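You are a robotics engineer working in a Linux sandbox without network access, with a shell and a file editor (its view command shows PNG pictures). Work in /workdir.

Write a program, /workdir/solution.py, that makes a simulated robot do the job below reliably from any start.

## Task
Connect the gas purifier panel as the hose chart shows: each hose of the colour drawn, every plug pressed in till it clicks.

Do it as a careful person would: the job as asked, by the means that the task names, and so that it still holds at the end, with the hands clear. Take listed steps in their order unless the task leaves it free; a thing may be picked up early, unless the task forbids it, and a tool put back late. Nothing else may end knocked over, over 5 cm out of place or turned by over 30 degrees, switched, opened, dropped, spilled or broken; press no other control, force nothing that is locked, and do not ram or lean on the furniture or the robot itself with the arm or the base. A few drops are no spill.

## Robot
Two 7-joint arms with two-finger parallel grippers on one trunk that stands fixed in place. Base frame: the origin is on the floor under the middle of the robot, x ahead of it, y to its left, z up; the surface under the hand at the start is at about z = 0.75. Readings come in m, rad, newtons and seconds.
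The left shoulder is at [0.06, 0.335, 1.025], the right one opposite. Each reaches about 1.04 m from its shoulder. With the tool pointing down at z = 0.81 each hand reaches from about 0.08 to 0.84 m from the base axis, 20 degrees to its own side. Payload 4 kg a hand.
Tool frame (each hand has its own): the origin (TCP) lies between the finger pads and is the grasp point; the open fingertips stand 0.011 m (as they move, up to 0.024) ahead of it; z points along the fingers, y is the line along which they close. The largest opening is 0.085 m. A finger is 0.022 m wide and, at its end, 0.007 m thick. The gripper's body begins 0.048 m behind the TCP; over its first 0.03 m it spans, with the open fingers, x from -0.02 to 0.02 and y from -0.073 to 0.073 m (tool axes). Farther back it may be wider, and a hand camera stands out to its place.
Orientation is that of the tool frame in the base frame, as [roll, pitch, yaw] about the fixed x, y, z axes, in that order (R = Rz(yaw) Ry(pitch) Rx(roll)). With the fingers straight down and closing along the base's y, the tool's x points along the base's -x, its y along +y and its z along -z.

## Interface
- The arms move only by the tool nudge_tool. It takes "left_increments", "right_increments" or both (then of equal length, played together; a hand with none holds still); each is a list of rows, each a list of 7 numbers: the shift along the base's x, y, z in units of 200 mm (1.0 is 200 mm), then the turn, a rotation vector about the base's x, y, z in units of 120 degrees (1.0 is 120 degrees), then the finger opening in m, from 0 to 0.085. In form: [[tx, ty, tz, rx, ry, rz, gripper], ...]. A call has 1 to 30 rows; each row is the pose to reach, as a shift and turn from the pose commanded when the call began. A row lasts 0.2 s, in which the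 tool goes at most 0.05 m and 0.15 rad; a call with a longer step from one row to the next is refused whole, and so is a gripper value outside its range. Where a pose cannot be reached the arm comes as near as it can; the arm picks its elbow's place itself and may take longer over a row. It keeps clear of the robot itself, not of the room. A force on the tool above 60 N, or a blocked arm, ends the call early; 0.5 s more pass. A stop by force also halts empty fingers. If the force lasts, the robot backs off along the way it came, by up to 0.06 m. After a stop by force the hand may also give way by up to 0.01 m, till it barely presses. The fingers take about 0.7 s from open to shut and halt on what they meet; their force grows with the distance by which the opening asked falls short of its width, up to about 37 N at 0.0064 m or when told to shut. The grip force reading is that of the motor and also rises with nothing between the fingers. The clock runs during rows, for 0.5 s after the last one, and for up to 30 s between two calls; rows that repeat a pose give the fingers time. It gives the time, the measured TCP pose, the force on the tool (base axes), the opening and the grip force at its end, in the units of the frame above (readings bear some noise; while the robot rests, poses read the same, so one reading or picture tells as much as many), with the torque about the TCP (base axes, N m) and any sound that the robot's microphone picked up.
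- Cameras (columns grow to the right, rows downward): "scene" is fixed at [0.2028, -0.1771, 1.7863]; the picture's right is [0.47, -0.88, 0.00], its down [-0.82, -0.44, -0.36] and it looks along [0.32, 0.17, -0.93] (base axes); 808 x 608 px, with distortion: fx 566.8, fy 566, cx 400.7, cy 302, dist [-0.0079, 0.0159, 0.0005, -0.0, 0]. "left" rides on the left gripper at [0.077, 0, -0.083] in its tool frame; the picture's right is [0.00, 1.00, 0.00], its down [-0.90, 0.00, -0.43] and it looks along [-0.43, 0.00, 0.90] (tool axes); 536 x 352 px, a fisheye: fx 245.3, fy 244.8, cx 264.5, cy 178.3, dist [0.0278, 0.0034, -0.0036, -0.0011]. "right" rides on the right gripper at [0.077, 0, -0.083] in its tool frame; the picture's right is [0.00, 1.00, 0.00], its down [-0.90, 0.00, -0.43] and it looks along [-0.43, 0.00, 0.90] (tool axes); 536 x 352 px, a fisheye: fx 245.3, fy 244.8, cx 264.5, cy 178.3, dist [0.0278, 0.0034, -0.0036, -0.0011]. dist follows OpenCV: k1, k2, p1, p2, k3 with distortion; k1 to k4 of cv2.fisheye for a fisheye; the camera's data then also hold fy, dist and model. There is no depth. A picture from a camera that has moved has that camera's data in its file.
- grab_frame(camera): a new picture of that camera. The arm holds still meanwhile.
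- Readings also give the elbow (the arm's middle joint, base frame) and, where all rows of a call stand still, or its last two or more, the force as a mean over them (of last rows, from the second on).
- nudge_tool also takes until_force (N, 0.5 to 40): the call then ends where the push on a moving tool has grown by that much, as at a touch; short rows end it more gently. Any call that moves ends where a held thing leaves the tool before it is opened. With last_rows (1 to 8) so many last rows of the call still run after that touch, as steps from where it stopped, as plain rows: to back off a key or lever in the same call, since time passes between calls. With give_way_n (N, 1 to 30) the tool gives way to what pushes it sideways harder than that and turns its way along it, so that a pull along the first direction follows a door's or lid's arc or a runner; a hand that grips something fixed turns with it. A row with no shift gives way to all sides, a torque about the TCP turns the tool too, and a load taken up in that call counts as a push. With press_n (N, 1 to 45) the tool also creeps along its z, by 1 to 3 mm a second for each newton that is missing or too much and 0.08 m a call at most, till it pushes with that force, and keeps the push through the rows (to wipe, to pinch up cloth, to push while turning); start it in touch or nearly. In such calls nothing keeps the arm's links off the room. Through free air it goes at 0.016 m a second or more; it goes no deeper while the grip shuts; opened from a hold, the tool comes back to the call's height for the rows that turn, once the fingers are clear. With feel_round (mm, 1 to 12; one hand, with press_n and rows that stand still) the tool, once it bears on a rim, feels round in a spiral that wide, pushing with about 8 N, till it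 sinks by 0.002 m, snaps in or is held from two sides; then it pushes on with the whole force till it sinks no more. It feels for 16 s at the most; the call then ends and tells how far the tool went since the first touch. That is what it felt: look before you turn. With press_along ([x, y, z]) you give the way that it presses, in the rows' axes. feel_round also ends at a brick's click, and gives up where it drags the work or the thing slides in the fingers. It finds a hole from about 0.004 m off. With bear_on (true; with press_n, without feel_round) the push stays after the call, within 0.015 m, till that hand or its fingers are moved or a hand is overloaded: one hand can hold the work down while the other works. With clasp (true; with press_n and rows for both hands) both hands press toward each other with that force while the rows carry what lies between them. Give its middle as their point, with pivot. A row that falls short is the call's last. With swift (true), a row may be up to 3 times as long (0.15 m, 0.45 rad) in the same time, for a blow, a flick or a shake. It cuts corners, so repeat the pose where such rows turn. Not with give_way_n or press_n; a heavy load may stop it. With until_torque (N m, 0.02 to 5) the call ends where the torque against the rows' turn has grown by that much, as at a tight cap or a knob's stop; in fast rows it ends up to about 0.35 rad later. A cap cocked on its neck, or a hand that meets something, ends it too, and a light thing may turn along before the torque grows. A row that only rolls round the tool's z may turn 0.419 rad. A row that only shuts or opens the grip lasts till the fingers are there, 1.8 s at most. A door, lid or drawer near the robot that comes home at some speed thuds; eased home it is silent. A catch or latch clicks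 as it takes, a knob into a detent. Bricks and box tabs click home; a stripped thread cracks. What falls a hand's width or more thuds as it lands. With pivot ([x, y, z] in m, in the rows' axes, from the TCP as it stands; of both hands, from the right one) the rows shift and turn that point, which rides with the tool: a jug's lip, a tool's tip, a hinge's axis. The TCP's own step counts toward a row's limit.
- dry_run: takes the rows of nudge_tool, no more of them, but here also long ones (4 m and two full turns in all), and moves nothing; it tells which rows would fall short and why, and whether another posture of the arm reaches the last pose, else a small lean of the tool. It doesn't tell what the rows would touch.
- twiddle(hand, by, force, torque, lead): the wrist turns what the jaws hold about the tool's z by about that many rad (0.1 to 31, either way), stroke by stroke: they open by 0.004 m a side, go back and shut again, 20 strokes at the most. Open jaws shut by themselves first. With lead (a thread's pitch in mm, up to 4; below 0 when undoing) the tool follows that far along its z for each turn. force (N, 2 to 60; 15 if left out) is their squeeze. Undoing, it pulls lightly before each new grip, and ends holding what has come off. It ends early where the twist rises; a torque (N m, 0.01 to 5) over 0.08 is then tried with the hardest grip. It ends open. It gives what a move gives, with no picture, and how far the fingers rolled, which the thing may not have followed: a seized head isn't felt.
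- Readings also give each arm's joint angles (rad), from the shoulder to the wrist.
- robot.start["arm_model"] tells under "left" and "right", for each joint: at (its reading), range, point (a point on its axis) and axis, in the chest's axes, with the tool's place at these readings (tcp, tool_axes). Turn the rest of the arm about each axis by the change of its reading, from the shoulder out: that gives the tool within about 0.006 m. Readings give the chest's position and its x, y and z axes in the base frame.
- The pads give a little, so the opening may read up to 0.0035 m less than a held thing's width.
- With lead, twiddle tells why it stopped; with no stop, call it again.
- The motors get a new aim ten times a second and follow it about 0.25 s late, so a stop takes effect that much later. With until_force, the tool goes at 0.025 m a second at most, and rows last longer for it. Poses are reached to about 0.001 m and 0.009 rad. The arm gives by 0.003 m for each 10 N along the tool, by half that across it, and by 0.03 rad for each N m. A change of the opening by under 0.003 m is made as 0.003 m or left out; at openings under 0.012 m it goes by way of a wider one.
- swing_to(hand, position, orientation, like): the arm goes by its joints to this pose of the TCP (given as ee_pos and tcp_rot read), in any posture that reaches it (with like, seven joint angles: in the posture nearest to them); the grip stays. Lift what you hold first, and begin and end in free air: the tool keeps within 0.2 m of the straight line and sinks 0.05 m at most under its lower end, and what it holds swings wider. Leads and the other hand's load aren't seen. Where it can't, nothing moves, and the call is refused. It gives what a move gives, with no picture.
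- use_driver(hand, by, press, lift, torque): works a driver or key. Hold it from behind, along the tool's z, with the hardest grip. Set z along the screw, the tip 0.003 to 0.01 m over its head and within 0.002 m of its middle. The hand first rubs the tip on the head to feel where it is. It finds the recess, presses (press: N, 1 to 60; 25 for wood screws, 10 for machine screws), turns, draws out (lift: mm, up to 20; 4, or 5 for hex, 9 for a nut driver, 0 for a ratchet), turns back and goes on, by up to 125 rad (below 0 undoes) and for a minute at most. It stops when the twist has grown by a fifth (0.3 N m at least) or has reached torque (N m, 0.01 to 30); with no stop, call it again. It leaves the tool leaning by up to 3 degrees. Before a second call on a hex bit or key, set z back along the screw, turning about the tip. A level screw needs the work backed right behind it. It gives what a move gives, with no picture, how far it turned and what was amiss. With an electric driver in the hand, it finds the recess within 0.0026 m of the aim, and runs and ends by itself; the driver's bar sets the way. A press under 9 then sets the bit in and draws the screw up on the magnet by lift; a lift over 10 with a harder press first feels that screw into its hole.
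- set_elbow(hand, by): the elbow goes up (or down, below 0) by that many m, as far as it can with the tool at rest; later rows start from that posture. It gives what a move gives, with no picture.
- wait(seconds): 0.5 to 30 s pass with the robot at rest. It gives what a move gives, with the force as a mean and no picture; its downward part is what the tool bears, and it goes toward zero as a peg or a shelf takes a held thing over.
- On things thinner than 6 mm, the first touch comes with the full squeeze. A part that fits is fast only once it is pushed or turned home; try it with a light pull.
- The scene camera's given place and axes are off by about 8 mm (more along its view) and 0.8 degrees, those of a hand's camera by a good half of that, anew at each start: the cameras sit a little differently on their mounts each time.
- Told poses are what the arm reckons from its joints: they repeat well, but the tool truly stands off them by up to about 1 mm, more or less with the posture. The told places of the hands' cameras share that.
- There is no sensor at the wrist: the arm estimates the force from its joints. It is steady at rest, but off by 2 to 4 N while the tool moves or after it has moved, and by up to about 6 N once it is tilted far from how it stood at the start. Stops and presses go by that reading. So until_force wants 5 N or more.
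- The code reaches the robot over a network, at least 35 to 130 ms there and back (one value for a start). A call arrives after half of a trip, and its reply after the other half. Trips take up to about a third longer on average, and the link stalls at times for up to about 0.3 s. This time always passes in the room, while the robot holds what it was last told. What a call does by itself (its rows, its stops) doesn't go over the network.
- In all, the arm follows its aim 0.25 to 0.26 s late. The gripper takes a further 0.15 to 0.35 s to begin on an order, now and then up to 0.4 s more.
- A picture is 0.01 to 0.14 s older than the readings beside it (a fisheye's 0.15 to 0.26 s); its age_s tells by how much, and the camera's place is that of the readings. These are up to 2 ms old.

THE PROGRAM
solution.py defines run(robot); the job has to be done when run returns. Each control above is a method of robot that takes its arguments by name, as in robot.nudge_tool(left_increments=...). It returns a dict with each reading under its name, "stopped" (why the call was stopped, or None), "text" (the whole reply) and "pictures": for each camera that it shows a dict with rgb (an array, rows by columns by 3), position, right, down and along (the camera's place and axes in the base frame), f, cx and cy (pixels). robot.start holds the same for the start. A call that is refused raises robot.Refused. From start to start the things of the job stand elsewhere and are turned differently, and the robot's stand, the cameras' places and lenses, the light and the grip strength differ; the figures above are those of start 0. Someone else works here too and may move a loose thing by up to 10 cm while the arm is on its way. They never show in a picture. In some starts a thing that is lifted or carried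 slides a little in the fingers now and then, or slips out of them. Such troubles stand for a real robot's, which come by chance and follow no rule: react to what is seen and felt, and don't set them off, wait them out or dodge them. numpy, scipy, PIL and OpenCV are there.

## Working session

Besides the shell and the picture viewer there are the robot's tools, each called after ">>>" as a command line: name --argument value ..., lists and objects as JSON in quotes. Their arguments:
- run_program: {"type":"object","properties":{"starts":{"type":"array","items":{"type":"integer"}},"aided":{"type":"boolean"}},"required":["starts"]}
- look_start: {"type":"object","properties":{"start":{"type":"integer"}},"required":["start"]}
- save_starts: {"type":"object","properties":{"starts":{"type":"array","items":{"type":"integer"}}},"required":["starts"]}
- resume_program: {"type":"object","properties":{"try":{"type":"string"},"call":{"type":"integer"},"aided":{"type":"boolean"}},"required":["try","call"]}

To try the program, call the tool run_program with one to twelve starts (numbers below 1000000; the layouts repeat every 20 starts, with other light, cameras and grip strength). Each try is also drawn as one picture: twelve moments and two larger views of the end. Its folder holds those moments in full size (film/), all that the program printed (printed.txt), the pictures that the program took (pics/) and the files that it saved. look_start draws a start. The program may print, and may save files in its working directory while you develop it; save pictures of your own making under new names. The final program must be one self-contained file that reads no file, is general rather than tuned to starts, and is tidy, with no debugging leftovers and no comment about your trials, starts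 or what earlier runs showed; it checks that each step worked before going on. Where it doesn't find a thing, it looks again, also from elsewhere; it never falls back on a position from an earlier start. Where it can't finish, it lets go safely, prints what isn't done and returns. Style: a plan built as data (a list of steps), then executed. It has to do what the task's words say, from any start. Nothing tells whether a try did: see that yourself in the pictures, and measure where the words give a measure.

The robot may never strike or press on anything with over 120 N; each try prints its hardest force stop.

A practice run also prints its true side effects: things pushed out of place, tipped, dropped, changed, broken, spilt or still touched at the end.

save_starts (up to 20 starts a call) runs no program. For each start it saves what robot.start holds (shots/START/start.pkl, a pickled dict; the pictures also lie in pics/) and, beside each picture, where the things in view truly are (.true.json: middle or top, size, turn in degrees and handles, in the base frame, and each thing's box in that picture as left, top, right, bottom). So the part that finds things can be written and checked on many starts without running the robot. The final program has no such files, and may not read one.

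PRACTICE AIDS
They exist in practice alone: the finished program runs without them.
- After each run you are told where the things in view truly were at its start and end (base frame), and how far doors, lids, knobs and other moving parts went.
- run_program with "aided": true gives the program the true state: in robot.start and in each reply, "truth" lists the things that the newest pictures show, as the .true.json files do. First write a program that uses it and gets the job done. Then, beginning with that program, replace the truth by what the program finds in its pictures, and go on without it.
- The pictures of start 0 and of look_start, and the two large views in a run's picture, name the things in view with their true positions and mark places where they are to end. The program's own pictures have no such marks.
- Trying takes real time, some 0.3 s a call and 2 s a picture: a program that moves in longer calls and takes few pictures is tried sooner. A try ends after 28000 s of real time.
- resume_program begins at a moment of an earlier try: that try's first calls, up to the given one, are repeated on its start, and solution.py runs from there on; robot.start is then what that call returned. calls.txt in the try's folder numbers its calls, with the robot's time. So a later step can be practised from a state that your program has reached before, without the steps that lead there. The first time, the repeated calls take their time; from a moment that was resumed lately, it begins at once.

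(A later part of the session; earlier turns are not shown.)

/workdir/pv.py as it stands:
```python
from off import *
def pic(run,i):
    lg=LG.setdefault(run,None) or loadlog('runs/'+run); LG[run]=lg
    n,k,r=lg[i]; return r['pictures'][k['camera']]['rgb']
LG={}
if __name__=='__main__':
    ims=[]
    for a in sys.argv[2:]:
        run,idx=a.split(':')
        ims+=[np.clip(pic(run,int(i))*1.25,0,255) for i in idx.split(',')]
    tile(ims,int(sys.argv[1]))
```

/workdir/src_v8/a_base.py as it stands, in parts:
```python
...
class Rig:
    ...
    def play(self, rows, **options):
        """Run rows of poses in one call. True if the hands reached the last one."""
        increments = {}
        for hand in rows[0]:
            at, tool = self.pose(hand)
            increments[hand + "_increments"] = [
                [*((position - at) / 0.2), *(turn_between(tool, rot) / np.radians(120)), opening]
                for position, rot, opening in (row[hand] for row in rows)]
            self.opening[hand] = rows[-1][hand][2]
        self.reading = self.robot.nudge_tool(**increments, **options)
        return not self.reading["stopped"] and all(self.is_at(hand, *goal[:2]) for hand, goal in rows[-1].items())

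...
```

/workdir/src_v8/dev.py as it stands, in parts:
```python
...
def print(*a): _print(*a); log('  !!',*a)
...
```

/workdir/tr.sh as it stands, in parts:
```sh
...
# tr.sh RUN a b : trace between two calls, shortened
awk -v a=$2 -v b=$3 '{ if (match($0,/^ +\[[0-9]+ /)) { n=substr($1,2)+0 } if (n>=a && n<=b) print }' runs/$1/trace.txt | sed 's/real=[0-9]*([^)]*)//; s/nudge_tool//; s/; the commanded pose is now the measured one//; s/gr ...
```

```bash
cd /workdir; sed 's/ nudge_tool//; s/real=[0-9]*(+[0-9.]*)//; s/ grab_frame t=//' runs/048_start107/trace.txt | grep -v "^ *\[[0-9]*  \|wait\|## still\|## hanging\|## held\|## between" | cut -c1-175 | head -100
```

```text
      [1 t=978.8  l:[0.358, -0.112, 0.971] w=0.0223 F=[1.5, 0.0, 0.7] r:[0.437, -0.27, 0.88] w=0.0149 F=[2.2, 0.3, -0.2]  ]
  ## follow [ 0.516      -0.03        0.79        0.03490659] 0.5917436 [ 0.51469868 -0.03041223  0.79        0.02182821] [ 0.51375817 -0.03014417  0.78959513  0.01852514]
      [3 t=981.9  l:[0.403, -0.111, 0.832] w=0.0223 F=[1.8, -0.6, 0.2]  ]
      [4 t=983.7  l:[0.429, -0.111, 0.821] w=0.0223 F=[0.1, -0.8, 0.2]  ]
      [5 t=984.9  l:[0.429, -0.111, 0.821] w=0.0149 F=[0.8, -0.7, 0.2]  ]
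      [6 t=986.6  l:[0.428, -0.11, 0.87] w=0.0149 F=[1.3, 0.3, -0.8] ['heard: pop'] ]
      [7 t=988.2  l:[0.412, -0.111, 0.98] w=0.0149 F=[1.9, 0.1, -0.7] r:[0.431, -0.286, 0.98] w=0.0149 F=[0.9, 1.9, 0.1]  ]
      [8 t=999.3  l:[0.412, 0.032, 1.199] w=0.0149 F=[-0.6, -0.2, 1.3] r:[0.43, -0.105, 1.045] w=0.0149 F=[1.0, -0.8, -0.1]  ]
      [9 t=1000.7  r:[0.43, -0.105, 1.045] w=0.0504 F=[1.1, -1.0, 0.0]  ]
      [10 t=1001.7  r:[0.419, -0.175, 1.065] w=0.0504 F=[1.7, 1.0, 1.4]  ]
      [11 t=1003.7  l:[0.412, 0.033, 1.201] w=0.0149 F=[-0.6, 1.3, 0.5] r:[0.561, -0.051, 1.035] w=0.0504 F=[0.0, -0.9, -0.4]  ]
      [17 t=1012.6  r:[0.414, -0.145, 0.998] w=0.0504 F=[3.1, 0.4, -1.0]  ]
      [18 t=1014.0  r:[0.399, -0.076, 1.006] w=0.0504 F=[2.6, 0.3, 1.2]  ]
      [20 t=1016.5  r:[0.391, -0.034, 1.009] w=0.0504 F=[1.6, 0.3, -0.9]  ]
      [23 t=1018.3  r:[0.391, -0.034, 1.009] w=0.0144 F=[1.7, 0.4, -0.9]  ]
  ## slide [0.396, -0.018, 0.999] tilt 35.8 None inhand [0.8, 0.0, 19.6] 34.9 ERR [-1.2, 0.5, 2.7] ang 19.6 truetilt 35 slide 1.3 far 4.3 match 0.95
      [25 t=1020.2  l:[0.429, 0.105, 1.156] w=0.0149 F=[-0.6, 0.1, 1.3] r:[0.429, -0.055, 1.026] w=0.0144 F=[0.3, 0.9, -1.0]  ]
      [26 t=1023.5  l:[0.389, -0.11, 0.942] w=0.0149 F=[1.7, 0.0, 0.4] r:[0.438, -0.269, 0.959] w=0.0144 F=[1.2, 0.6, -1.3]  ]
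      [28 t=1025.4  l:[0.388, -0.11, 0.846] w=0.0149 F=[2.3, 0.5, 0.3] r:[0.437, -0.27, 0.879] w=0.0144 F=[0.7, -0.2, -1.2]  ]
  ## slide [0.397, -0.11, 0.828] tilt 1.5 None inhand [2.0, 0.0, 20.0] 35.0 ERR [0.3, 0.1, -0.6] ang 1.5 truetilt 0 slide -0.9 far 4.3 match 0.98
      [30 t=1028.3  l:[0.437, -0.109, 0.839] w=0.0149 F=[0.7, 0.4, 0.3]  ]
      [31 t=1029.1  l:[0.429, -0.11, 0.834] w=0.0149 F=[1.4, 1.6, 0.7]  ]
      [32 t=1032.8  l:[0.428, -0.11, 0.82] w=0.0149 F=[2.0, 0.6, 1.0] ['the left tool went since the first touch: [-0.0005, -0.0002, -0.0091]', 'heard: snap', 'stopped in row 
  ## pressed 12.1 snap
      [33 t=1034.3  l:[0.428, -0.111, 0.82] w=0.0149 F=[-4.1, 7.5, 25.7]  ]
      [34 t=1035.9  l:[0.428, -0.111, 0.82] w=0.0149 F=[2.0, 0.9, 1.2]  ]
  ## pressed-after 0.1 12.3
      [35 t=1037.1  l:[0.428, -0.113, 0.82] w=0.0281 F=[2.6, -2.9, 1.0]  ]
      [36 t=1038.0  l:[0.403, -0.108, 0.833] w=0.0283 F=[1.2, 1.1, -0.7]  ]
      [37 t=1041.3  l:[0.368, -0.111, 0.89] w=0.0283 F=[1.7, 0.5, 0.0]  ]
      [38 t=1047.4  l:[0.347, -0.009, 0.98] w=0.0283 F=[2.1, -0.5, -0.2]  ]
      [39 t=1049.2  r:[0.437, -0.269, 0.85] w=0.0144 F=[1.3, 0.3, -0.4]  ]
      [40 t=1050.5  r:[0.437, -0.269, 0.85] w=0.0504 F=[1.4, 0.3, -0.1]  ]
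      [41 t=1052.5  r:[0.432, -0.285, 0.98] w=0.0504 F=[1.3, 0.2, -0.2]  ]
      [42 t=1055.4  l:[0.474, 0.1, 0.98] w=0.0852 F=[-0.7, 0.4, 0.7] r:[0.474, -0.16, 0.98] w=0.0852 F=[-0.2, 0.1, -0.8]  ]
== checkpoint 581 step 0 {'left': None, 'right': None} 11 [[0.2, 0.5, -0.5, 1.5, -2.9, -1.2, -0.7], [-0.3, 0.7, -1.2, 1.6, -2.5, -1.3, -1.0]]
      [45 t=1058.0  l:[0.359, -0.113, 0.97] w=0.0216 F=[1.9, -0.2, -0.4] r:[0.44, -0.251, 1.021] w=0.0504 F=[0.8, -0.3, -0.5]  ]
  ## follow [ 0.516      -0.03        0.79        0.01745329] 0.5982932 [ 0.5144981  -0.03002253  0.79        0.02206564] [ 0.51375817 -0.03014417  0.78959513  0.01852514]
      [47 t=1061.0  l:[0.404, -0.111, 0.832] w=0.0216 F=[1.2, 1.0, 1.1]  ]
      [48 t=1062.8  l:[0.428, -0.111, 0.82] w=0.0216 F=[1.3, -0.9, 1.5]  ]
      [49 t=1064.0  l:[0.428, -0.111, 0.82] w=0.0149 F=[0.9, 0.9, 0.8]  ]
      [50 t=1065.7  l:[0.428, -0.111, 0.871] w=0.0149 F=[1.8, -0.8, -0.1] ['heard: pop'] ]
      [51 t=1068.5  l:[0.411, -0.111, 1.139] w=0.0149 F=[2.3, 0.6, 0.1]  ]
== checkpoint 588 step 0 {'left': 'along', 'right': None} 10 [[0.9, 0.4, -0.4, 1.2, -2.4, -1.4, -1.4], [-1.1, 0.6, -1.8, 2.0, -2.4, -1.1, -0.4]]
      [52 t=1072.2  l:[0.412, 0.033, 1.2] w=0.0149 F=[-0.8, 0.7, 0.2] r:[0.56, -0.049, 1.034] w=0.0504 F=[1.2, 0.3, -1.5]  ]
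      [58 t=1081.7  r:[0.408, -0.14, 0.995] w=0.0504 F=[1.5, 0.7, 0.3]  ]
      [59 t=1083.8  r:[0.397, -0.072, 1.002] w=0.0504 F=[1.0, -0.7, -0.6]  ]
      [61 t=1085.6  r:[0.391, -0.03, 1.006] w=0.0504 F=[-0.2, 0.5, -1.2]  ]
      [64 t=1087.4  r:[0.391, -0.03, 1.006] w=0.0149 F=[-0.2, 0.4, -1.1]  ]
  ## slide [0.395, -0.013, 0.995] tilt 29.6 None inhand [0.7, -0.0, 21.2] 34.9 ERR [-1.6, 1.3, 1.2] ang 1.1 truetilt 29 slide 1.1 far 3.6 match 0.95
      [66 t=1089.1  l:[0.43, 0.105, 1.155] w=0.0149 F=[-0.5, 0.1, 0.6] r:[0.43, -0.055, 1.026] w=0.0149 F=[1.0, 0.7, -1.0]  ]
== checkpoint 603 step 0 {'left': 'along', 'right': 'along'} 10 [[-0.8, 0.5, -1.8, 1.6, -2.7, -1.2, 0.2], [-0.6, 0.9, -1.8, 1.9, -2.2, -0.9, -0.1]]
  ## roll left 0.2 -2.1
      [67 t=1091.4  l:[0.43, 0.105, 1.155] w=0.0149 F=[-0.2, 0.9, 0.7]  ]
      [68 t=1094.2  l:[0.389, -0.111, 0.943] w=0.0149 F=[0.6, 0.6, -0.4] r:[0.437, -0.27, 0.959] w=0.0149 F=[2.0, 0.9, -0.4]  ]
      [70 t=1096.1  l:[0.389, -0.11, 0.846] w=0.0149 F=[1.0, 1.3, 0.5] r:[0.437, -0.269, 0.879] w=0.0149 F=[2.0, 0.7, -0.9]  ]
  ## slide [0.398, -0.11, 0.828] tilt 1.5 None inhand [2.0, 0.0, 20.0] 35.0 ERR [-0.1, 0.4, 0.0] ang 1.5 truetilt 0 slide -1.3 far 3.6 match 0.95
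      [72 t=1099.0  l:[0.437, -0.11, 0.838] w=0.0149 F=[1.2, 0.9, 0.4]  ]
      [73 t=1099.9  l:[0.428, -0.109, 0.834] w=0.0149 F=[0.7, 1.0, 0.1]  ]
      [74 t=1103.7  l:[0.427, -0.111, 0.82] w=0.0149 F=[1.7, 1.8, 1.8] ['the left tool went since the first touch: [-0.0006, -0.0003, -0.0093]', 'heard: snap', 'stopped in row
  ## pressed 12.0 snap
      [75 t=1105.3  l:[0.427, -0.111, 0.82] w=0.0149 F=[-3.8, 8.6, 25.9]  ]
      [76 t=1106.8  l:[0.428, -0.111, 0.82] w=0.0149 F=[1.7, 0.8, -1.0]  ]
  ## pressed-after -0.0 12.1
      [77 t=1108.0  l:[0.428, -0.113, 0.822] w=0.0281 F=[1.3, -1.7, 0.6]  ]
      [78 t=1109.0  l:[0.402, -0.107, 0.833] w=0.0283 F=[1.7, -0.2, 0.1]  ]
      [79 t=1112.3  l:[0.368, -0.111, 0.892] w=0.0283 F=[2.2, 1.0, 0.0]  ]
      [80 t=1118.3  l:[0.349, -0.009, 0.982] w=0.0283 F=[1.5, 0.5, 0.6]  ]
== checkpoint 617 step 0 {'left': None, 'right': 'along'} 11 [[0.6, 0.4, -0.8, 2.0, -2.1, -1.1, -2.0], [-1.1, 1.3, -1.7, 2.2, -2.0, -1.0, 0.2]]
      [81 t=1119.9  r:[0.504, -0.229, 0.902] w=0.0149 F=[0.6, -0.3, -0.9]  ]
      [83 t=1121.3  r:[0.504, -0.228, 0.847] w=0.0149 F=[0.2, -0.8, 0.2]  ]
  ## slide [0.507, -0.218, 0.828] tilt 1.5 None inhand [0.7, -0.0, 21.2] 34.9 ERR [-0.1, 2.2, 1.5] ang 1.3 truetilt 2 slide 1.6 far 3.3 match 0.98
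      [85 t=1124.3  r:[0.516, -0.183, 0.839] w=0.0149 F=[0.7, -0.2, -0.1]  ]
      [86 t=1125.0  r:[0.514, -0.19, 0.835] w=0.0149 F=[1.9, 0.7, -0.3]  ]
      [87 t=1129.6  r:[0.515, -0.19, 0.823] w=0.0149 F=[0.8, 0.7, 0.2] ['the right tool went since the first touch: [0.0019, 0.0002, -0.0122]', 'heard: snap', 'stopped in row 
  ## pressed 10.0 snap
      [88 t=1131.1  r:[0.515, -0.19, 0.822] w=0.0149 F=[-5.2, -2.6, 26.5]  ]
      [89 t=1132.7  r:[0.515, -0.19, 0.823] w=0.0149 F=[1.0, 1.4, 1.9]  ]
  ## pressed-after -2.0 10.0
      [90 t=1133.9  r:[0.515, -0.19, 0.822] w=0.0283 F=[2.2, 0.2, -0.3]  ]
      [91 t=1134.8  r:[0.509, -0.214, 0.834] w=0.0283 F=[1.1, 0.5, -0.8]  ]
      [92 t=1138.1  r:[0.5, -0.248, 0.891] w=0.0283 F=[0.3, 0.3, -1.4]  ]
      [93 t=1143.4  r:[0.435, -0.289, 0.982] w=0.0283 F=[1.0, 0.6, -0.3]  ]
      [94 t=1146.6  l:[0.44, 0.189, 1.02] w=0.0504 F=[0.5, 0.2, 0.3] r:[0.44, -0.25, 1.02] w=0.0504 F=[0.5, -0.6, -0.5]  ]
  !! ['HYDROGEN', 'CARBON IN']
```

```bash
cd /workdir; sed 's/ nudge_tool//; s/real=[0-9]*(+[0-9.]*)//; s/ grab_frame t=//' runs/046_start137/trace.txt | awk '/step 6 /{p=1} p{print; n++} n>14{exit}' | cut -c1-250; grep -n "lying\|in the way\|## cord" runs/046_start137/trace.txt | sed -n 3,12p | cut -c1-160; sed 's/ nudge_tool//; s/real=[0-9]*(+[0-9.]*)//; s/ grab_frame t=//' runs/046_start117/trace.txt | awk '/step 6 /{p=1} p{print; n++} n>11{exit}' | cut -c1-250
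```

```text
==== step 6 connect ['brown', 'HELIUM', 'MOISTURE IN']
== checkpoint 148 step 6 {'left': None, 'right': None} 4 [[-1.0, 1.1, -1.8, 2.0, -2.0, -0.9, -0.2], [-0.6, 0.7, -1.6, 2.1, -1.8, -0.8, -1.1]]
      [149 t=292.6  l:[0.44, 0.295, 1.02] w=0.0505 F=[0.9, 0.8, -0.1] r:[0.661, -0.224, 0.865] w=0.0505 F=[-0.4, 0.2, -0.8]  ]
      [150  right ]
  ## lying [0.653, -0.218, 0.757] tilt 89.8 [1.0]   123 170
      [151 t=294.4  r:[0.641, -0.22, 0.98] w=0.0505 F=[2.0, 0.2, 3.0]  ]
      [152 t=297.2  l:[0.44, 0.295, 1.02] w=0.0505 F=[1.3, 0.3, 0.4] r:[0.652, -0.218, 0.866] w=0.0505 F=[1.1, 1.9, 0.4]  ]
      [153 t=298.3  r:[0.653, -0.219, 0.82] w=0.0231 F=[-0.2, 1.5, 2.0]  ]
      [154 t=300.9  r:[0.654, -0.218, 0.789] w=0.0231 F=[-0.3, 0.9, 3.7] ["stopped in row 9 (right hand): the force on the tool changed by as much as was asked; the commanded pose now lies on the row's line, as far along as the tool got"] ]
  !! HELIUM to MOISTURE IN: something is in the way of the fingers
      [155 t=303.1  r:[0.642, -0.2, 0.98] w=0.0231 F=[0.8, 1.0, 0.5]  ]
== checkpoint 155 step 6 {'left': None, 'right': None} 4 [[-1.2, 0.8, -1.9, 2.0, -2.3, -1.2, -0.4], [-0.2, 0.9, -1.1, 1.0, -2.4, -1.6, -1.6]]
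      [156 t=305.8  l:[0.44, 0.295, 1.02] w=0.0505 F=[1.3, 0.2, 0.5] r:[0.656, -0.264, 0.865] w=0.0505 F=[0.8, 1.7, 0.6]  ]
      [157  right ]
  !! HELIUM to MOISTURE IN: the brown plug is no longer where it was
215:  ## lying [0.653, -0.218, 0.757] tilt 89.8 [1.0]   123 170
220:  !! HELIUM to MOISTURE IN: something is in the way of the fingers
237:  ## lying [0.636, -0.229, 0.757] tilt 90.0 [1.0]   111 110
240:  !! HELIUM to MOISTURE IN: something is in the way of the fingers
245:  ## lying [0.653, -0.218, 0.757] tilt 90.0 [1.0]   123 122
248:  !! HELIUM to MOISTURE IN: something is in the way of the fingers
267:  ## cord [0.653, -0.276, 0.752] tilt 90.0 0.49000000953674316  
291:  ## lying [0.322, 0.059, 0.757] tilt 90.0 [0.98]   68 69
391:  ## lying [0.672, 0.382, 0.757] tilt 90.0 [1.0]   -175 -175
486:  ## lying [0.47, -0.173, 0.757] tilt 90.0 [0.98]   172 173
==== step 6 connect ['brown', 'HELIUM', 'MOISTURE IN']
== checkpoint 177 step 6 {'left': None, 'right': None} 4 [[-0.9, 1.3, -2.1, 1.9, -1.7, -1.4, -0.4], [-0.7, 0.4, -1.4, 2.3, -1.2, -0.4, -1.7]]
      [178 t=338.6  l:[0.44, 0.296, 1.02] w=0.0506 F=[2.1, 0.1, -1.1] r:[0.662, -0.225, 0.865] w=0.0506 F=[0.2, 0.0, 1.2]  ]
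      [179  right ]
  ## lying [0.649, -0.217, 0.757] tilt 89.9 [1.0]   114 175
      [180 t=340.5  r:[0.642, -0.222, 0.981] w=0.0506 F=[-0.1, -0.2, -0.1]  ]
      [181 t=343.8  l:[0.44, 0.295, 1.02] w=0.0506 F=[2.1, 0.2, -0.3] r:[0.649, -0.219, 0.865] w=0.0506 F=[-0.4, 1.3, 0.6]  ]
      [182 t=344.9  r:[0.649, -0.217, 0.82] w=0.023 F=[1.0, -0.5, 1.2]  ]
      [183 t=347.4  r:[0.65, -0.218, 0.776] w=0.023 F=[-0.1, -0.2, 0.9]  ]
      [184 t=348.8  r:[0.65, -0.217, 0.776] w=0.0147 F=[-0.1, -0.2, 1.3]  ]
      [185 t=360.7  r:[0.65, -0.218, 1.06] w=0.0147 F=[0.7, 1.2, 0.8]  ]
  ## lifted 0.0 None
```

```bash
cd /workdir; sed -n '236,250p' runs/046_start137/trace.txt | sed 's/ nudge_tool//; s/real=[0-9]*(+[0-9.]*)//; s/ grab_frame t=//' | cut -c1-150;  python3 pv.py 2 046_start137:150,157 046_start117:179; python3 - <<'E'
import cv2,numpy as np,glob
a=cv2.imread('/workdir/v/m.png')
f=sorted(glob.glob('/workdir/runs/045_start117/film/*'))[-1]; b=cv2.resize(cv2.imread(f),(536,352)); a[352:,536:]=b; cv2.imwrite('/workdir/v/m.png',a)
E
```

```text
      [166  right ]
  ## lying [0.636, -0.229, 0.757] tilt 90.0 [1.0]   111 110
      [167 t=319.9  r:[0.636, -0.229, 0.82] w=0.0231 F=[1.8, -0.1, 3.1]  ]
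      [168 t=322.5  r:[0.638, -0.228, 0.789] w=0.0231 F=[1.5, 1.3, 3.2] ["stopped in row 9 (right hand): the force on the tool changed by as much as w
  !! HELIUM to MOISTURE IN: something is in the way of the fingers
      [169 t=324.7  r:[0.629, -0.21, 0.979] w=0.0231 F=[-0.1, 0.5, -0.2]  ]
== checkpoint 169 step 6 {'left': None, 'right': None} 4 [[-1.2, 0.7, -1.9, 2.0, -2.3, -1.1, -0.4], [-0.2, 0.9, -1.0, 1.0, -2.4, -1.6, -1.9]]
      [170 t=326.7  l:[0.44, 0.295, 1.02] w=0.0505 F=[1.5, -0.2, 1.0] r:[0.653, -0.219, 0.866] w=0.0505 F=[1.5, -0.3, 1.7]  ]
      [171  right ]
  ## lying [0.653, -0.218, 0.757] tilt 90.0 [1.0]   123 122
      [172 t=328.1  r:[0.653, -0.218, 0.82] w=0.0231 F=[1.5, 1.5, -0.2]  ]
      [173 t=330.6  r:[0.654, -0.216, 0.788] w=0.0231 F=[0.8, 0.4, 2.7] ["stopped in row 9 (right hand): the force on the tool changed by as much as w
  !! HELIUM to MOISTURE IN: something is in the way of the fingers
      [174 t=332.8  r:[0.642, -0.201, 0.979] w=0.0231 F=[1.4, 0.4, 2.2]  ]
== checkpoint 174 step 6 {'left': None, 'right': None} 4 [[-1.2, 0.7, -1.9, 2.0, -2.3, -1.1, -0.4], [-0.2, 0.9, -1.1, 1.0, -2.4, -1.6, -1.6]]
```

View /workdir/v/m.png

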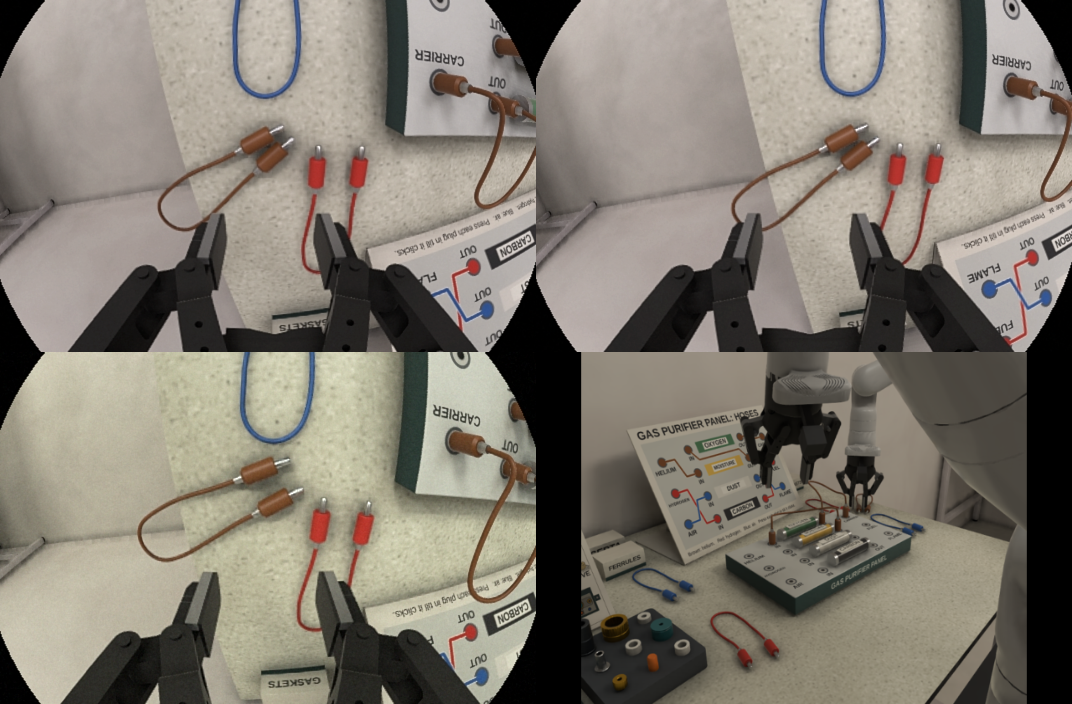

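```bash
cd /workdir; cat > solution.py <<'E'
def run(robot):
    print(robot.start["stopped"], [l for l in robot.start["text"].split("\n") if l.startswith(("stop","right_ee","right_con","right_w"))])
E
```

```text
(no output)
```

>>> resume_program --try "044_start117" --call 156

```text
start 117: the program ran to its end; ended at 313 s after 0 calls; force stops 1, the hardest at 60 N; side effects: hose brown2 a is still touched; picture: runs/049_start117/film.png
truly, at the start (base frame, m): brown gas hose middle [0.571, 0.31, 0.753]; brown hose plug middle [0.488, 0.331, 0.757], turned -91.0 degrees; brown hose plug middle [0.488, 0.292, 0.757], turned -91.0 degrees; brown gas hose middle [0.648, -0.266, 0.753]; brown hose plug middle [0.579, -0.215, 0.758], turned -113.0 degrees; brown hose plug middle [0.564, -0.253, 0.757], turned -113.0 degrees; brown gas hose middle [0.739, -0.254, 0.754]; brown hose plug middle [0.659, -0.223, 0.757], turned -98.0 degrees; brown hose plug middle [0.654, -0.263, 0.758], turned -98.0 degrees; red gas hose middle [0.508, 0.362, 0.753]; red hose plug middle [0.434, 0.399, 0.757], turned -108.0 degrees; red hose plug middle [0.421, 0.361, 0.757], turned -108.0 degrees; red gas hose middle [0.756, -0.173, 0.753]; red hose plug middle [0.677, -0.141, 0.757], turned -99.0 degrees; red hose plug middle [0.67, -0.18, 0.757], turned -99.0 degrees; blue gas hose middle [0.754, 0.369, 0.753]
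truly, at the end (base frame, m): brown gas hose middle [0.649, -0.056, 0.849]; brown hose plug middle [0.616, -0.01, 0.801], turned -142.0 degrees; brown hose plug middle [0.597, -0.08, 0.801], turned -44.0 degrees; brown gas hose middle [0.627, 0.063, 0.835]; brown hose plug middle [0.63, 0.146, 0.801], turned -146.0 degrees; brown hose plug middle [0.564, -0.004, 0.801], turned 19.0 degrees; brown gas hose middle [0.682, -0.293, 0.753]; brown hose plug middle [0.649, -0.216, 0.758], turned -143.0 degrees; brown hose plug middle [0.62, -0.234, 0.757], turned -147.0 degrees; red gas hose middle [0.508, 0.359, 0.753]; red hose plug middle [0.434, 0.399, 0.758], turned -108.0 degrees; red hose plug middle [0.42, 0.355, 0.758], turned -107.0 degrees; red gas hose middle [0.756, -0.173, 0.753]; red hose plug middle [0.677, -0.141, 0.757], turned -99.0 degrees; red hose plug middle [0.67, -0.18, 0.757], turned -99.0 degrees; blue gas hose middle [0.754, 0.369, 0.753]
None ['right_ee_pos: [0.65, -0.2185, 0.7742]', 'right_contact_force: [0.3, 1.1, 1.6]', 'right_width: 0.0147', 'stops so far: 1, the hardest at 60 N']
```

```bash
cd /workdir; cp final_v8.py solution.py
```

```text
(no output)
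```

```bash
cd /workdir && ls && wc -l src/*.py && cat src/a_base.py
```

```text
__pycache__
betw.py
bt.py
bt2.py
cal6.pkl
cam.py
catches.py
cc.py
e1.py
ed.py
ev.py
ex_draw.py
ex_shake.py
exp.py
fin.py
final_v8.py
geo.py
kin.py
kin2.py
kink.py
lay.py
lib.py
lifts.py
mk.sh
mont.py
moved.py
names.py
off.py
pics
pl.py
pm.py
post.py
presses.py
pv.py
pz.py
reach.py
runs
short.py
shots
slips.py
smoke.py
solution.py
src
src_v1
src_v2
src_v3
src_v4
src_v5
src_v7
src_v8
start0
stats.py
sw.py
t.py
t2.py
t_cord.py
t_cord2.py
t_follow.py
t_hang.py
t_hi.py
t_multi.py
t_point.py
t_refit.py
t_sign.py
t_sock.py
tab.py
tc.sh
tl.py
tr.sh
tri.py
tugs.py
tw.py
under.py
v
zt.py
  300 src/a_base.py
  167 src/b_view.py
  203 src/c_plug.py
  738 src/d_job.py
   55 src/dev.py
   25 src/rec.py
 1488 total
"""Connect the gas purifier panel as its hose chart shows.

The plugs lie flat but have to go in upright. So one hand lifts a hose by one plug, the other hand catches the
hanging plug from above, and the first hand lets go and catches its own plug the same way. Then both hands carry
the hose to the panel and press one plug after the other in till it clicks. All is measured with the hand cameras.
"""
import copy
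from collections import namedtuple

import cv2
import numpy as np
from scipy.optimize import least_squares
from scipy.spatial.transform import Rotation

HANDS = ("left", "right")
SIDE = {"left": 1, "right": -1}
OTHER = {"left": "right", "right": "left"}
UP = np.array([0.0, 0.0, 1.0])

# The panel: its sockets as (forward, left) from its middle, in m.
TABLE_Z = 0.75
PANEL_HEIGHT = 0.04
PANEL_HALF = np.array([0.109, 0.178])
SOCKETS = {
    "HELIUM": (0.066, 0.150), "HYDROGEN": (0.0, 0.150), "AIR": (-0.066, 0.150),
    "OXYGEN IN": (0.078, 0.078), "MOISTURE IN": (0.026, 0.078),
    "DUST IN": (-0.026, 0.078), "CARBON IN": (-0.078, 0.078),
    "OXYGEN OUT": (0.078, -0.078), "MOISTURE OUT": (0.026, -0.078),
    "DUST OUT": (-0.026, -0.078), "CARBON OUT": (-0.078, -0.078),
    "CARRIER": (0.066, -0.150), "FUEL": (0.0, -0.150), "FLAME": (-0.066, -0.150),
}
LAYOUT = np.array(list(SOCKETS.values()))
FRONT_CARTRIDGE = (-0.078, 0.0)

# A plug: a coloured cylinder with a metal pin in front and the hose behind. Its place is that cylinder's middle.
PLUG_RADIUS = 0.0075
PLUG_HALF = 0.013
PLUG_TIP = 0.025
HOSE_LENGTH = 0.26
HOSE_RADIUS = 0.002
# Each colour's least and greatest hue, and its saturation.
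COLOURS = {"brown": (0.21, 0.56, 0.31), "red": (-0.2, 0.21, 0.6), "blue": (0.15, 0.62, 0.38)}


class Trouble(Exception):
    """A step did not work."""


# ---------------------------------------------------------------- geometry

def unit(v):
    v = np.asarray(v, float)
    return v / np.linalg.norm(v)


def turn(vector):
    return cv2.Rodrigues(np.asarray(vector, float))[0]


def turn_between(start, end):
    return Rotation.from_matrix(end @ start.T).as_rotvec()


def wrap(angle):
    return (angle + np.pi) % (2 * np.pi) - np.pi


def heading(degrees):
    return np.array([np.cos(np.radians(degrees)), np.sin(np.radians(degrees)), 0.0])


def bearing(vector):
    return np.degrees(np.arctan2(vector[1], vector[0]))


def slant(vector):
    """Degrees off straight down."""
    return np.degrees(np.arccos(-unit(vector)[2]))


def lean(azimuth, tilt, axis=-UP):
    """Tool axes with the fingers `tilt` degrees off `axis`, the wrist and the camera toward `azimuth`."""
    out = heading(azimuth)
    out = unit(out - axis * (out @ axis))
    sin, cos = np.sin(np.radians(tilt)), np.cos(np.radians(tilt))
    x, z = out * cos + axis * sin, axis * cos - out * sin
    return np.column_stack([x, np.cross(z, x), z])


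def on_panel(panel, places):
    """Base coordinates of places on the top of a panel given as (x, y, z, yaw)."""
    places = np.asarray(places, float)
    flat = np.concatenate([places, np.zeros(places.shape[:-1] + (1,))], -1)
    return flat @ turn(UP * panel[3]).T + panel[:3]


def panel_place(panel, points):
    return ((np.asarray(points) - panel[:3]) @ turn(UP * panel[3]))[..., :2]


def panel_gap(panel, points):
    """How far points lie outside the panel's outline."""
    return np.linalg.norm(np.maximum(abs(panel_place(panel, points)) - PANEL_HALF, 0), axis=-1)


# ---------------------------------------------------------------- the robot

class Arm:
    """One arm's kinematics, used to choose postures that keep its joints off their limits."""

    CRAMPED = 0.3       # m from wrist to shoulder, under which the elbow nears its limit

    def __init__(self, hand, start):
        model, chest = start["arm_model"][hand], np.array(start["chest position"])
        self.side = SIDE[hand]
        self.at, self.range = np.array(model["at"]), np.array(model["range"])
        self.points = np.array(model["point"]) + chest
        self.axes = np.array([unit(axis) for axis in model["axis"]])
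        self.tcp, self.tool = np.array(model["tcp"]) + chest, np.array(model["tool_axes"]).T
        self.shoulder, elbow, wrist = self.points[[1, 3, 5]]
        self.upper, self.fore = np.linalg.norm(elbow - self.shoulder), np.linalg.norm(wrist - elbow)
        self.hand = np.linalg.norm(self.tcp - wrist)

    def forward(self, joints):
        rot, shift, points, axes = np.eye(3), np.zeros(3), [], []
        for point, axis, angle in zip(self.points, self.axes, joints - self.at):
            points.append(rot @ point + shift)
            axes.append(rot @ axis)
            step = turn(axes[-1] * angle)
            rot, shift = step @ rot, step @ (shift - points[-1]) + points[-1]
        return rot @ self.tcp + shift, rot @ self.tool, np.array(points), np.array(axes)

    def stretch(self, position, rot):
        """How far the wrist lies from the shoulder."""
        return np.linalg.norm(position - self.hand * rot[:, 2] - self.shoulder)

    def reaches(self, position, rot):
        return self.stretch(position, rot) < self.upper + self.fore - 0.02

    def elbow(self, position, rot, swivel):
        """Where the elbow lies when it is turned `swivel` degrees outward, and the way it goes on from there."""
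        line = position - self.hand * rot[:, 2] - self.shoulder
        length, line = np.linalg.norm(line), unit(line)
        along = (self.upper ** 2 - self.fore ** 2 + length ** 2) / (2 * length)
        bend = turn(-line * self.side * np.radians(swivel)) @ unit(UP - line * line[2])
        return self.shoulder + line * along + bend * np.sqrt(max(self.upper ** 2 - along ** 2, 0)), np.cross(line, bend)

    def solve(self, position, rot, swivel):
        """Joint angles with the elbow `swivel` degrees outward and the wrist bent backward."""
        elbow, round_line = self.elbow(position, rot, swivel)
        joints = np.array([0, 1.1, -1.2, 1.6, 1.4, 0.9, 2.0])
        for _ in range(100):
            at, tool, points, axes = self.forward(joints)
            error = np.r_[position - at, 0.3 * turn_between(tool, rot), round_line @ (elbow - points[3])]
            if np.linalg.norm(error) < 3e-4:
                if wrap(joints[5]) > 0:
                    joints[4:] = joints[4] + np.pi, -joints[5], joints[6] + np.pi
                return wrap(joints)
            swing = np.r_[np.cross(axes[:3], points[3] - points[:3]) @ round_line, np.zeros(4)]
            jacobian = np.vstack([np.cross(axes, at - points).T, 0.3 * axes.T, swing])
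            change = jacobian.T @ np.linalg.solve(jacobian @ jacobian.T + 1e-5 * np.eye(7), error)
            joints += change * min(1, 0.4 / np.abs(change).max())
        return None

    def posture(self, position, rot):
        for swivel in (60, 45, 75, 30):
            joints = self.solve(position, rot, swivel)
            if joints is not None and np.all((joints > self.range[:, 0] + 0.1) & (joints < self.range[:, 1] - 0.1)):
                return joints
        return None


class Rig:
    """Moves the hands to poses given in the base frame, and takes their pictures."""

    ROW_TURN = 0.14
    MOST_ROWS = 30

    def __init__(self, robot):
        self.robot, self.reading = robot, robot.start
        self.arms = {hand: Arm(hand, robot.start) for hand in HANDS}
        self.opening = {hand: min(self.width(hand), 0.085) for hand in HANDS}
        self.mount = {hand: np.zeros(6) for hand in HANDS}
        self.white = {hand: np.ones(3) for hand in HANDS}

    def pose(self, hand):
        rot = Rotation.from_euler("xyz", self.reading[hand + "_tcp_rot"]).as_matrix()
        return np.array(self.reading[hand + "_ee_pos"], float), rot

    def is_at(self, hand, position, rot):
        at, tool = self.pose(hand)
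        return np.linalg.norm(at - position) < 0.005 and np.linalg.norm(turn_between(tool, rot)) < 0.04

    def width(self, hand):
        return self.reading[hand + "_width"]

    def heard(self, sound):
        return sound in str(self.reading.get("heard"))

    def path(self, legs, step):
        """Rows of poses along legs, each leg {hand: (position, rot, opening)} with None for what stays."""
        now = {hand: (*self.pose(hand), self.opening[hand]) for leg in legs for hand in leg}
        rows = []
        for leg in legs:
            goal = {hand: tuple(old if new is None else new for old, new in zip(now[hand], leg.get(hand, [None] * 3)))
                    for hand in now}
            shift = {hand: goal[hand][0] - now[hand][0] for hand in now}
            spin = {hand: turn_between(now[hand][1], goal[hand][1]) for hand in now}
            count = 1 + int(max(max(np.linalg.norm(shift[hand]) / step, np.linalg.norm(spin[hand]) / self.ROW_TURN)
                                for hand in now))
            rows += [{hand: (now[hand][0] + shift[hand] * k / count, turn(spin[hand] * k / count) @ now[hand][1],
                             goal[hand][2]) for hand in now} for k in range(1, count + 1)]
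            now = goal
        return rows

    def play(self, rows, **options):
        """Run rows of poses in one call. True if the hands reached the last one."""
        increments = {}
        for hand in rows[0]:
            at, tool = self.pose(hand)
            increments[hand + "_increments"] = [
                [*((position - at) / 0.2), *(turn_between(tool, rot) / np.radians(120)), opening]
                for position, rot, opening in (row[hand] for row in rows)]
            self.opening[hand] = rows[-1][hand][2]
        self.reading = self.robot.nudge_tool(**increments, **options)
        return not self.reading["stopped"] and all(self.is_at(hand, *goal[:2]) for hand, goal in rows[-1].items())

    def move(self, *legs, step=0.04, rest=0, **options):
        """Go along legs, and once more toward where an arm fell short. True if the hands arrived."""
        for hand, (position, rot, _) in legs[0].items():
            if position is not None and rot is not None:
                self.roll_toward(hand, position, rot)
        rows = self.path(legs, step)
        rows += [rows[-1]] * rest
        for first in range(0, len(rows), self.MOST_ROWS):
            part = rows[first:first + self.MOST_ROWS]
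            if self.play(part, **options):
                continue
            if self.reading["stopped"]:
                return False
            for hand in part[-1]:
                self.ease(hand)
            if not self.play((self.path(part[-1:], step) + part[-1:])[:self.MOST_ROWS], **options):
                return False
        return True

    def roll_toward(self, hand, position, rot):
        """Roll a hand halfway first if it has to turn so far that the short way round runs into the wrist's limit."""
        joints, tool = self.reading[hand + "_joint angles"], self.pose(hand)[1]
        if joints[5] < 0 and np.linalg.norm(turn_between(tool, rot)) > 0.8:
            wanted = self.arms[hand].solve(position, rot, 60)
            if wanted is not None and abs(wanted[6] - joints[6]) > 2.3:
                note("roll", hand, round(joints[6], 1), round(wanted[6], 1))
                half = turn(UP * SIDE[hand] * (wanted[6] - joints[6]) / 2)
                self.play(self.path([{hand: (None, tool @ half, None)}], 1))

    def ease(self, hand):
        """Lower an elbow that has crept up: the wrist then comes straight, and the hand follows badly."""
        drop = self.reading[hand + "_elbow"][2] - self.arms[hand].elbow(*self.pose(hand), 75)[0][2]
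        if drop > 0.04 and self.reading[hand + "_joint angles"][5] > -0.65:
            self.reading = self.robot.set_elbow(hand=hand, by=-drop)

    def twisted(self, hand):
        """Whether the arm has left its working posture, with the wrist flipped or the elbow inward."""
        joints, wanted = self.reading[hand + "_joint angles"], self.arms[hand].posture(*self.pose(hand))
        return wanted is None or joints[1] < 0.1 or np.abs(wanted - joints).max() > 1.6

    def grip(self, hand, opening):
        self.opening[hand] = opening
        self.reading = self.robot.nudge_tool(**{hand + "_increments": [[0, 0, 0, 0, 0, 0, opening]]})

    def press(self, hand, force, spin=np.zeros(3), **options):
        """Press straight down with shut fingers, turning the hand by `spin` meanwhile."""
        rows = [[0, 0, 0, *(spin * share / np.radians(120)), 0] for share in (0.25, 0.5, 0.75, 1, 1)]
        self.reading = self.robot.nudge_tool(**{hand + "_increments": rows}, press_n=force, press_along=[0, 0, -1],
                                             **options)

    def unload(self, hand):
        """Take the force off after a press: till then the arm aims well below where it stands."""
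        if not self.reading["stopped"]:
            self.press(hand, 2)

    def swing(self, hand, position, rot):
        """Go to a pose by the joints, into a posture that leaves room to work. True if it was reached."""
        joints = self.arms[hand].posture(position, rot)
        if joints is None:
            return False
        try:
            self.reading = self.robot.swing_to(hand=hand, position=list(position), like=list(joints),
                                               orientation=list(Rotation.from_matrix(rot).as_euler("xyz")))
        except self.robot.Refused:
            return False
        return self.is_at(hand, position, rot)

    def wait(self, seconds):
        self.reading = self.robot.wait(seconds=seconds)

    def look(self, hand):
        picture = self.robot.grab_frame(camera=hand)["pictures"][hand]
        return View(picture, hand, self.white[hand]).mounted(self.mount[hand])
```

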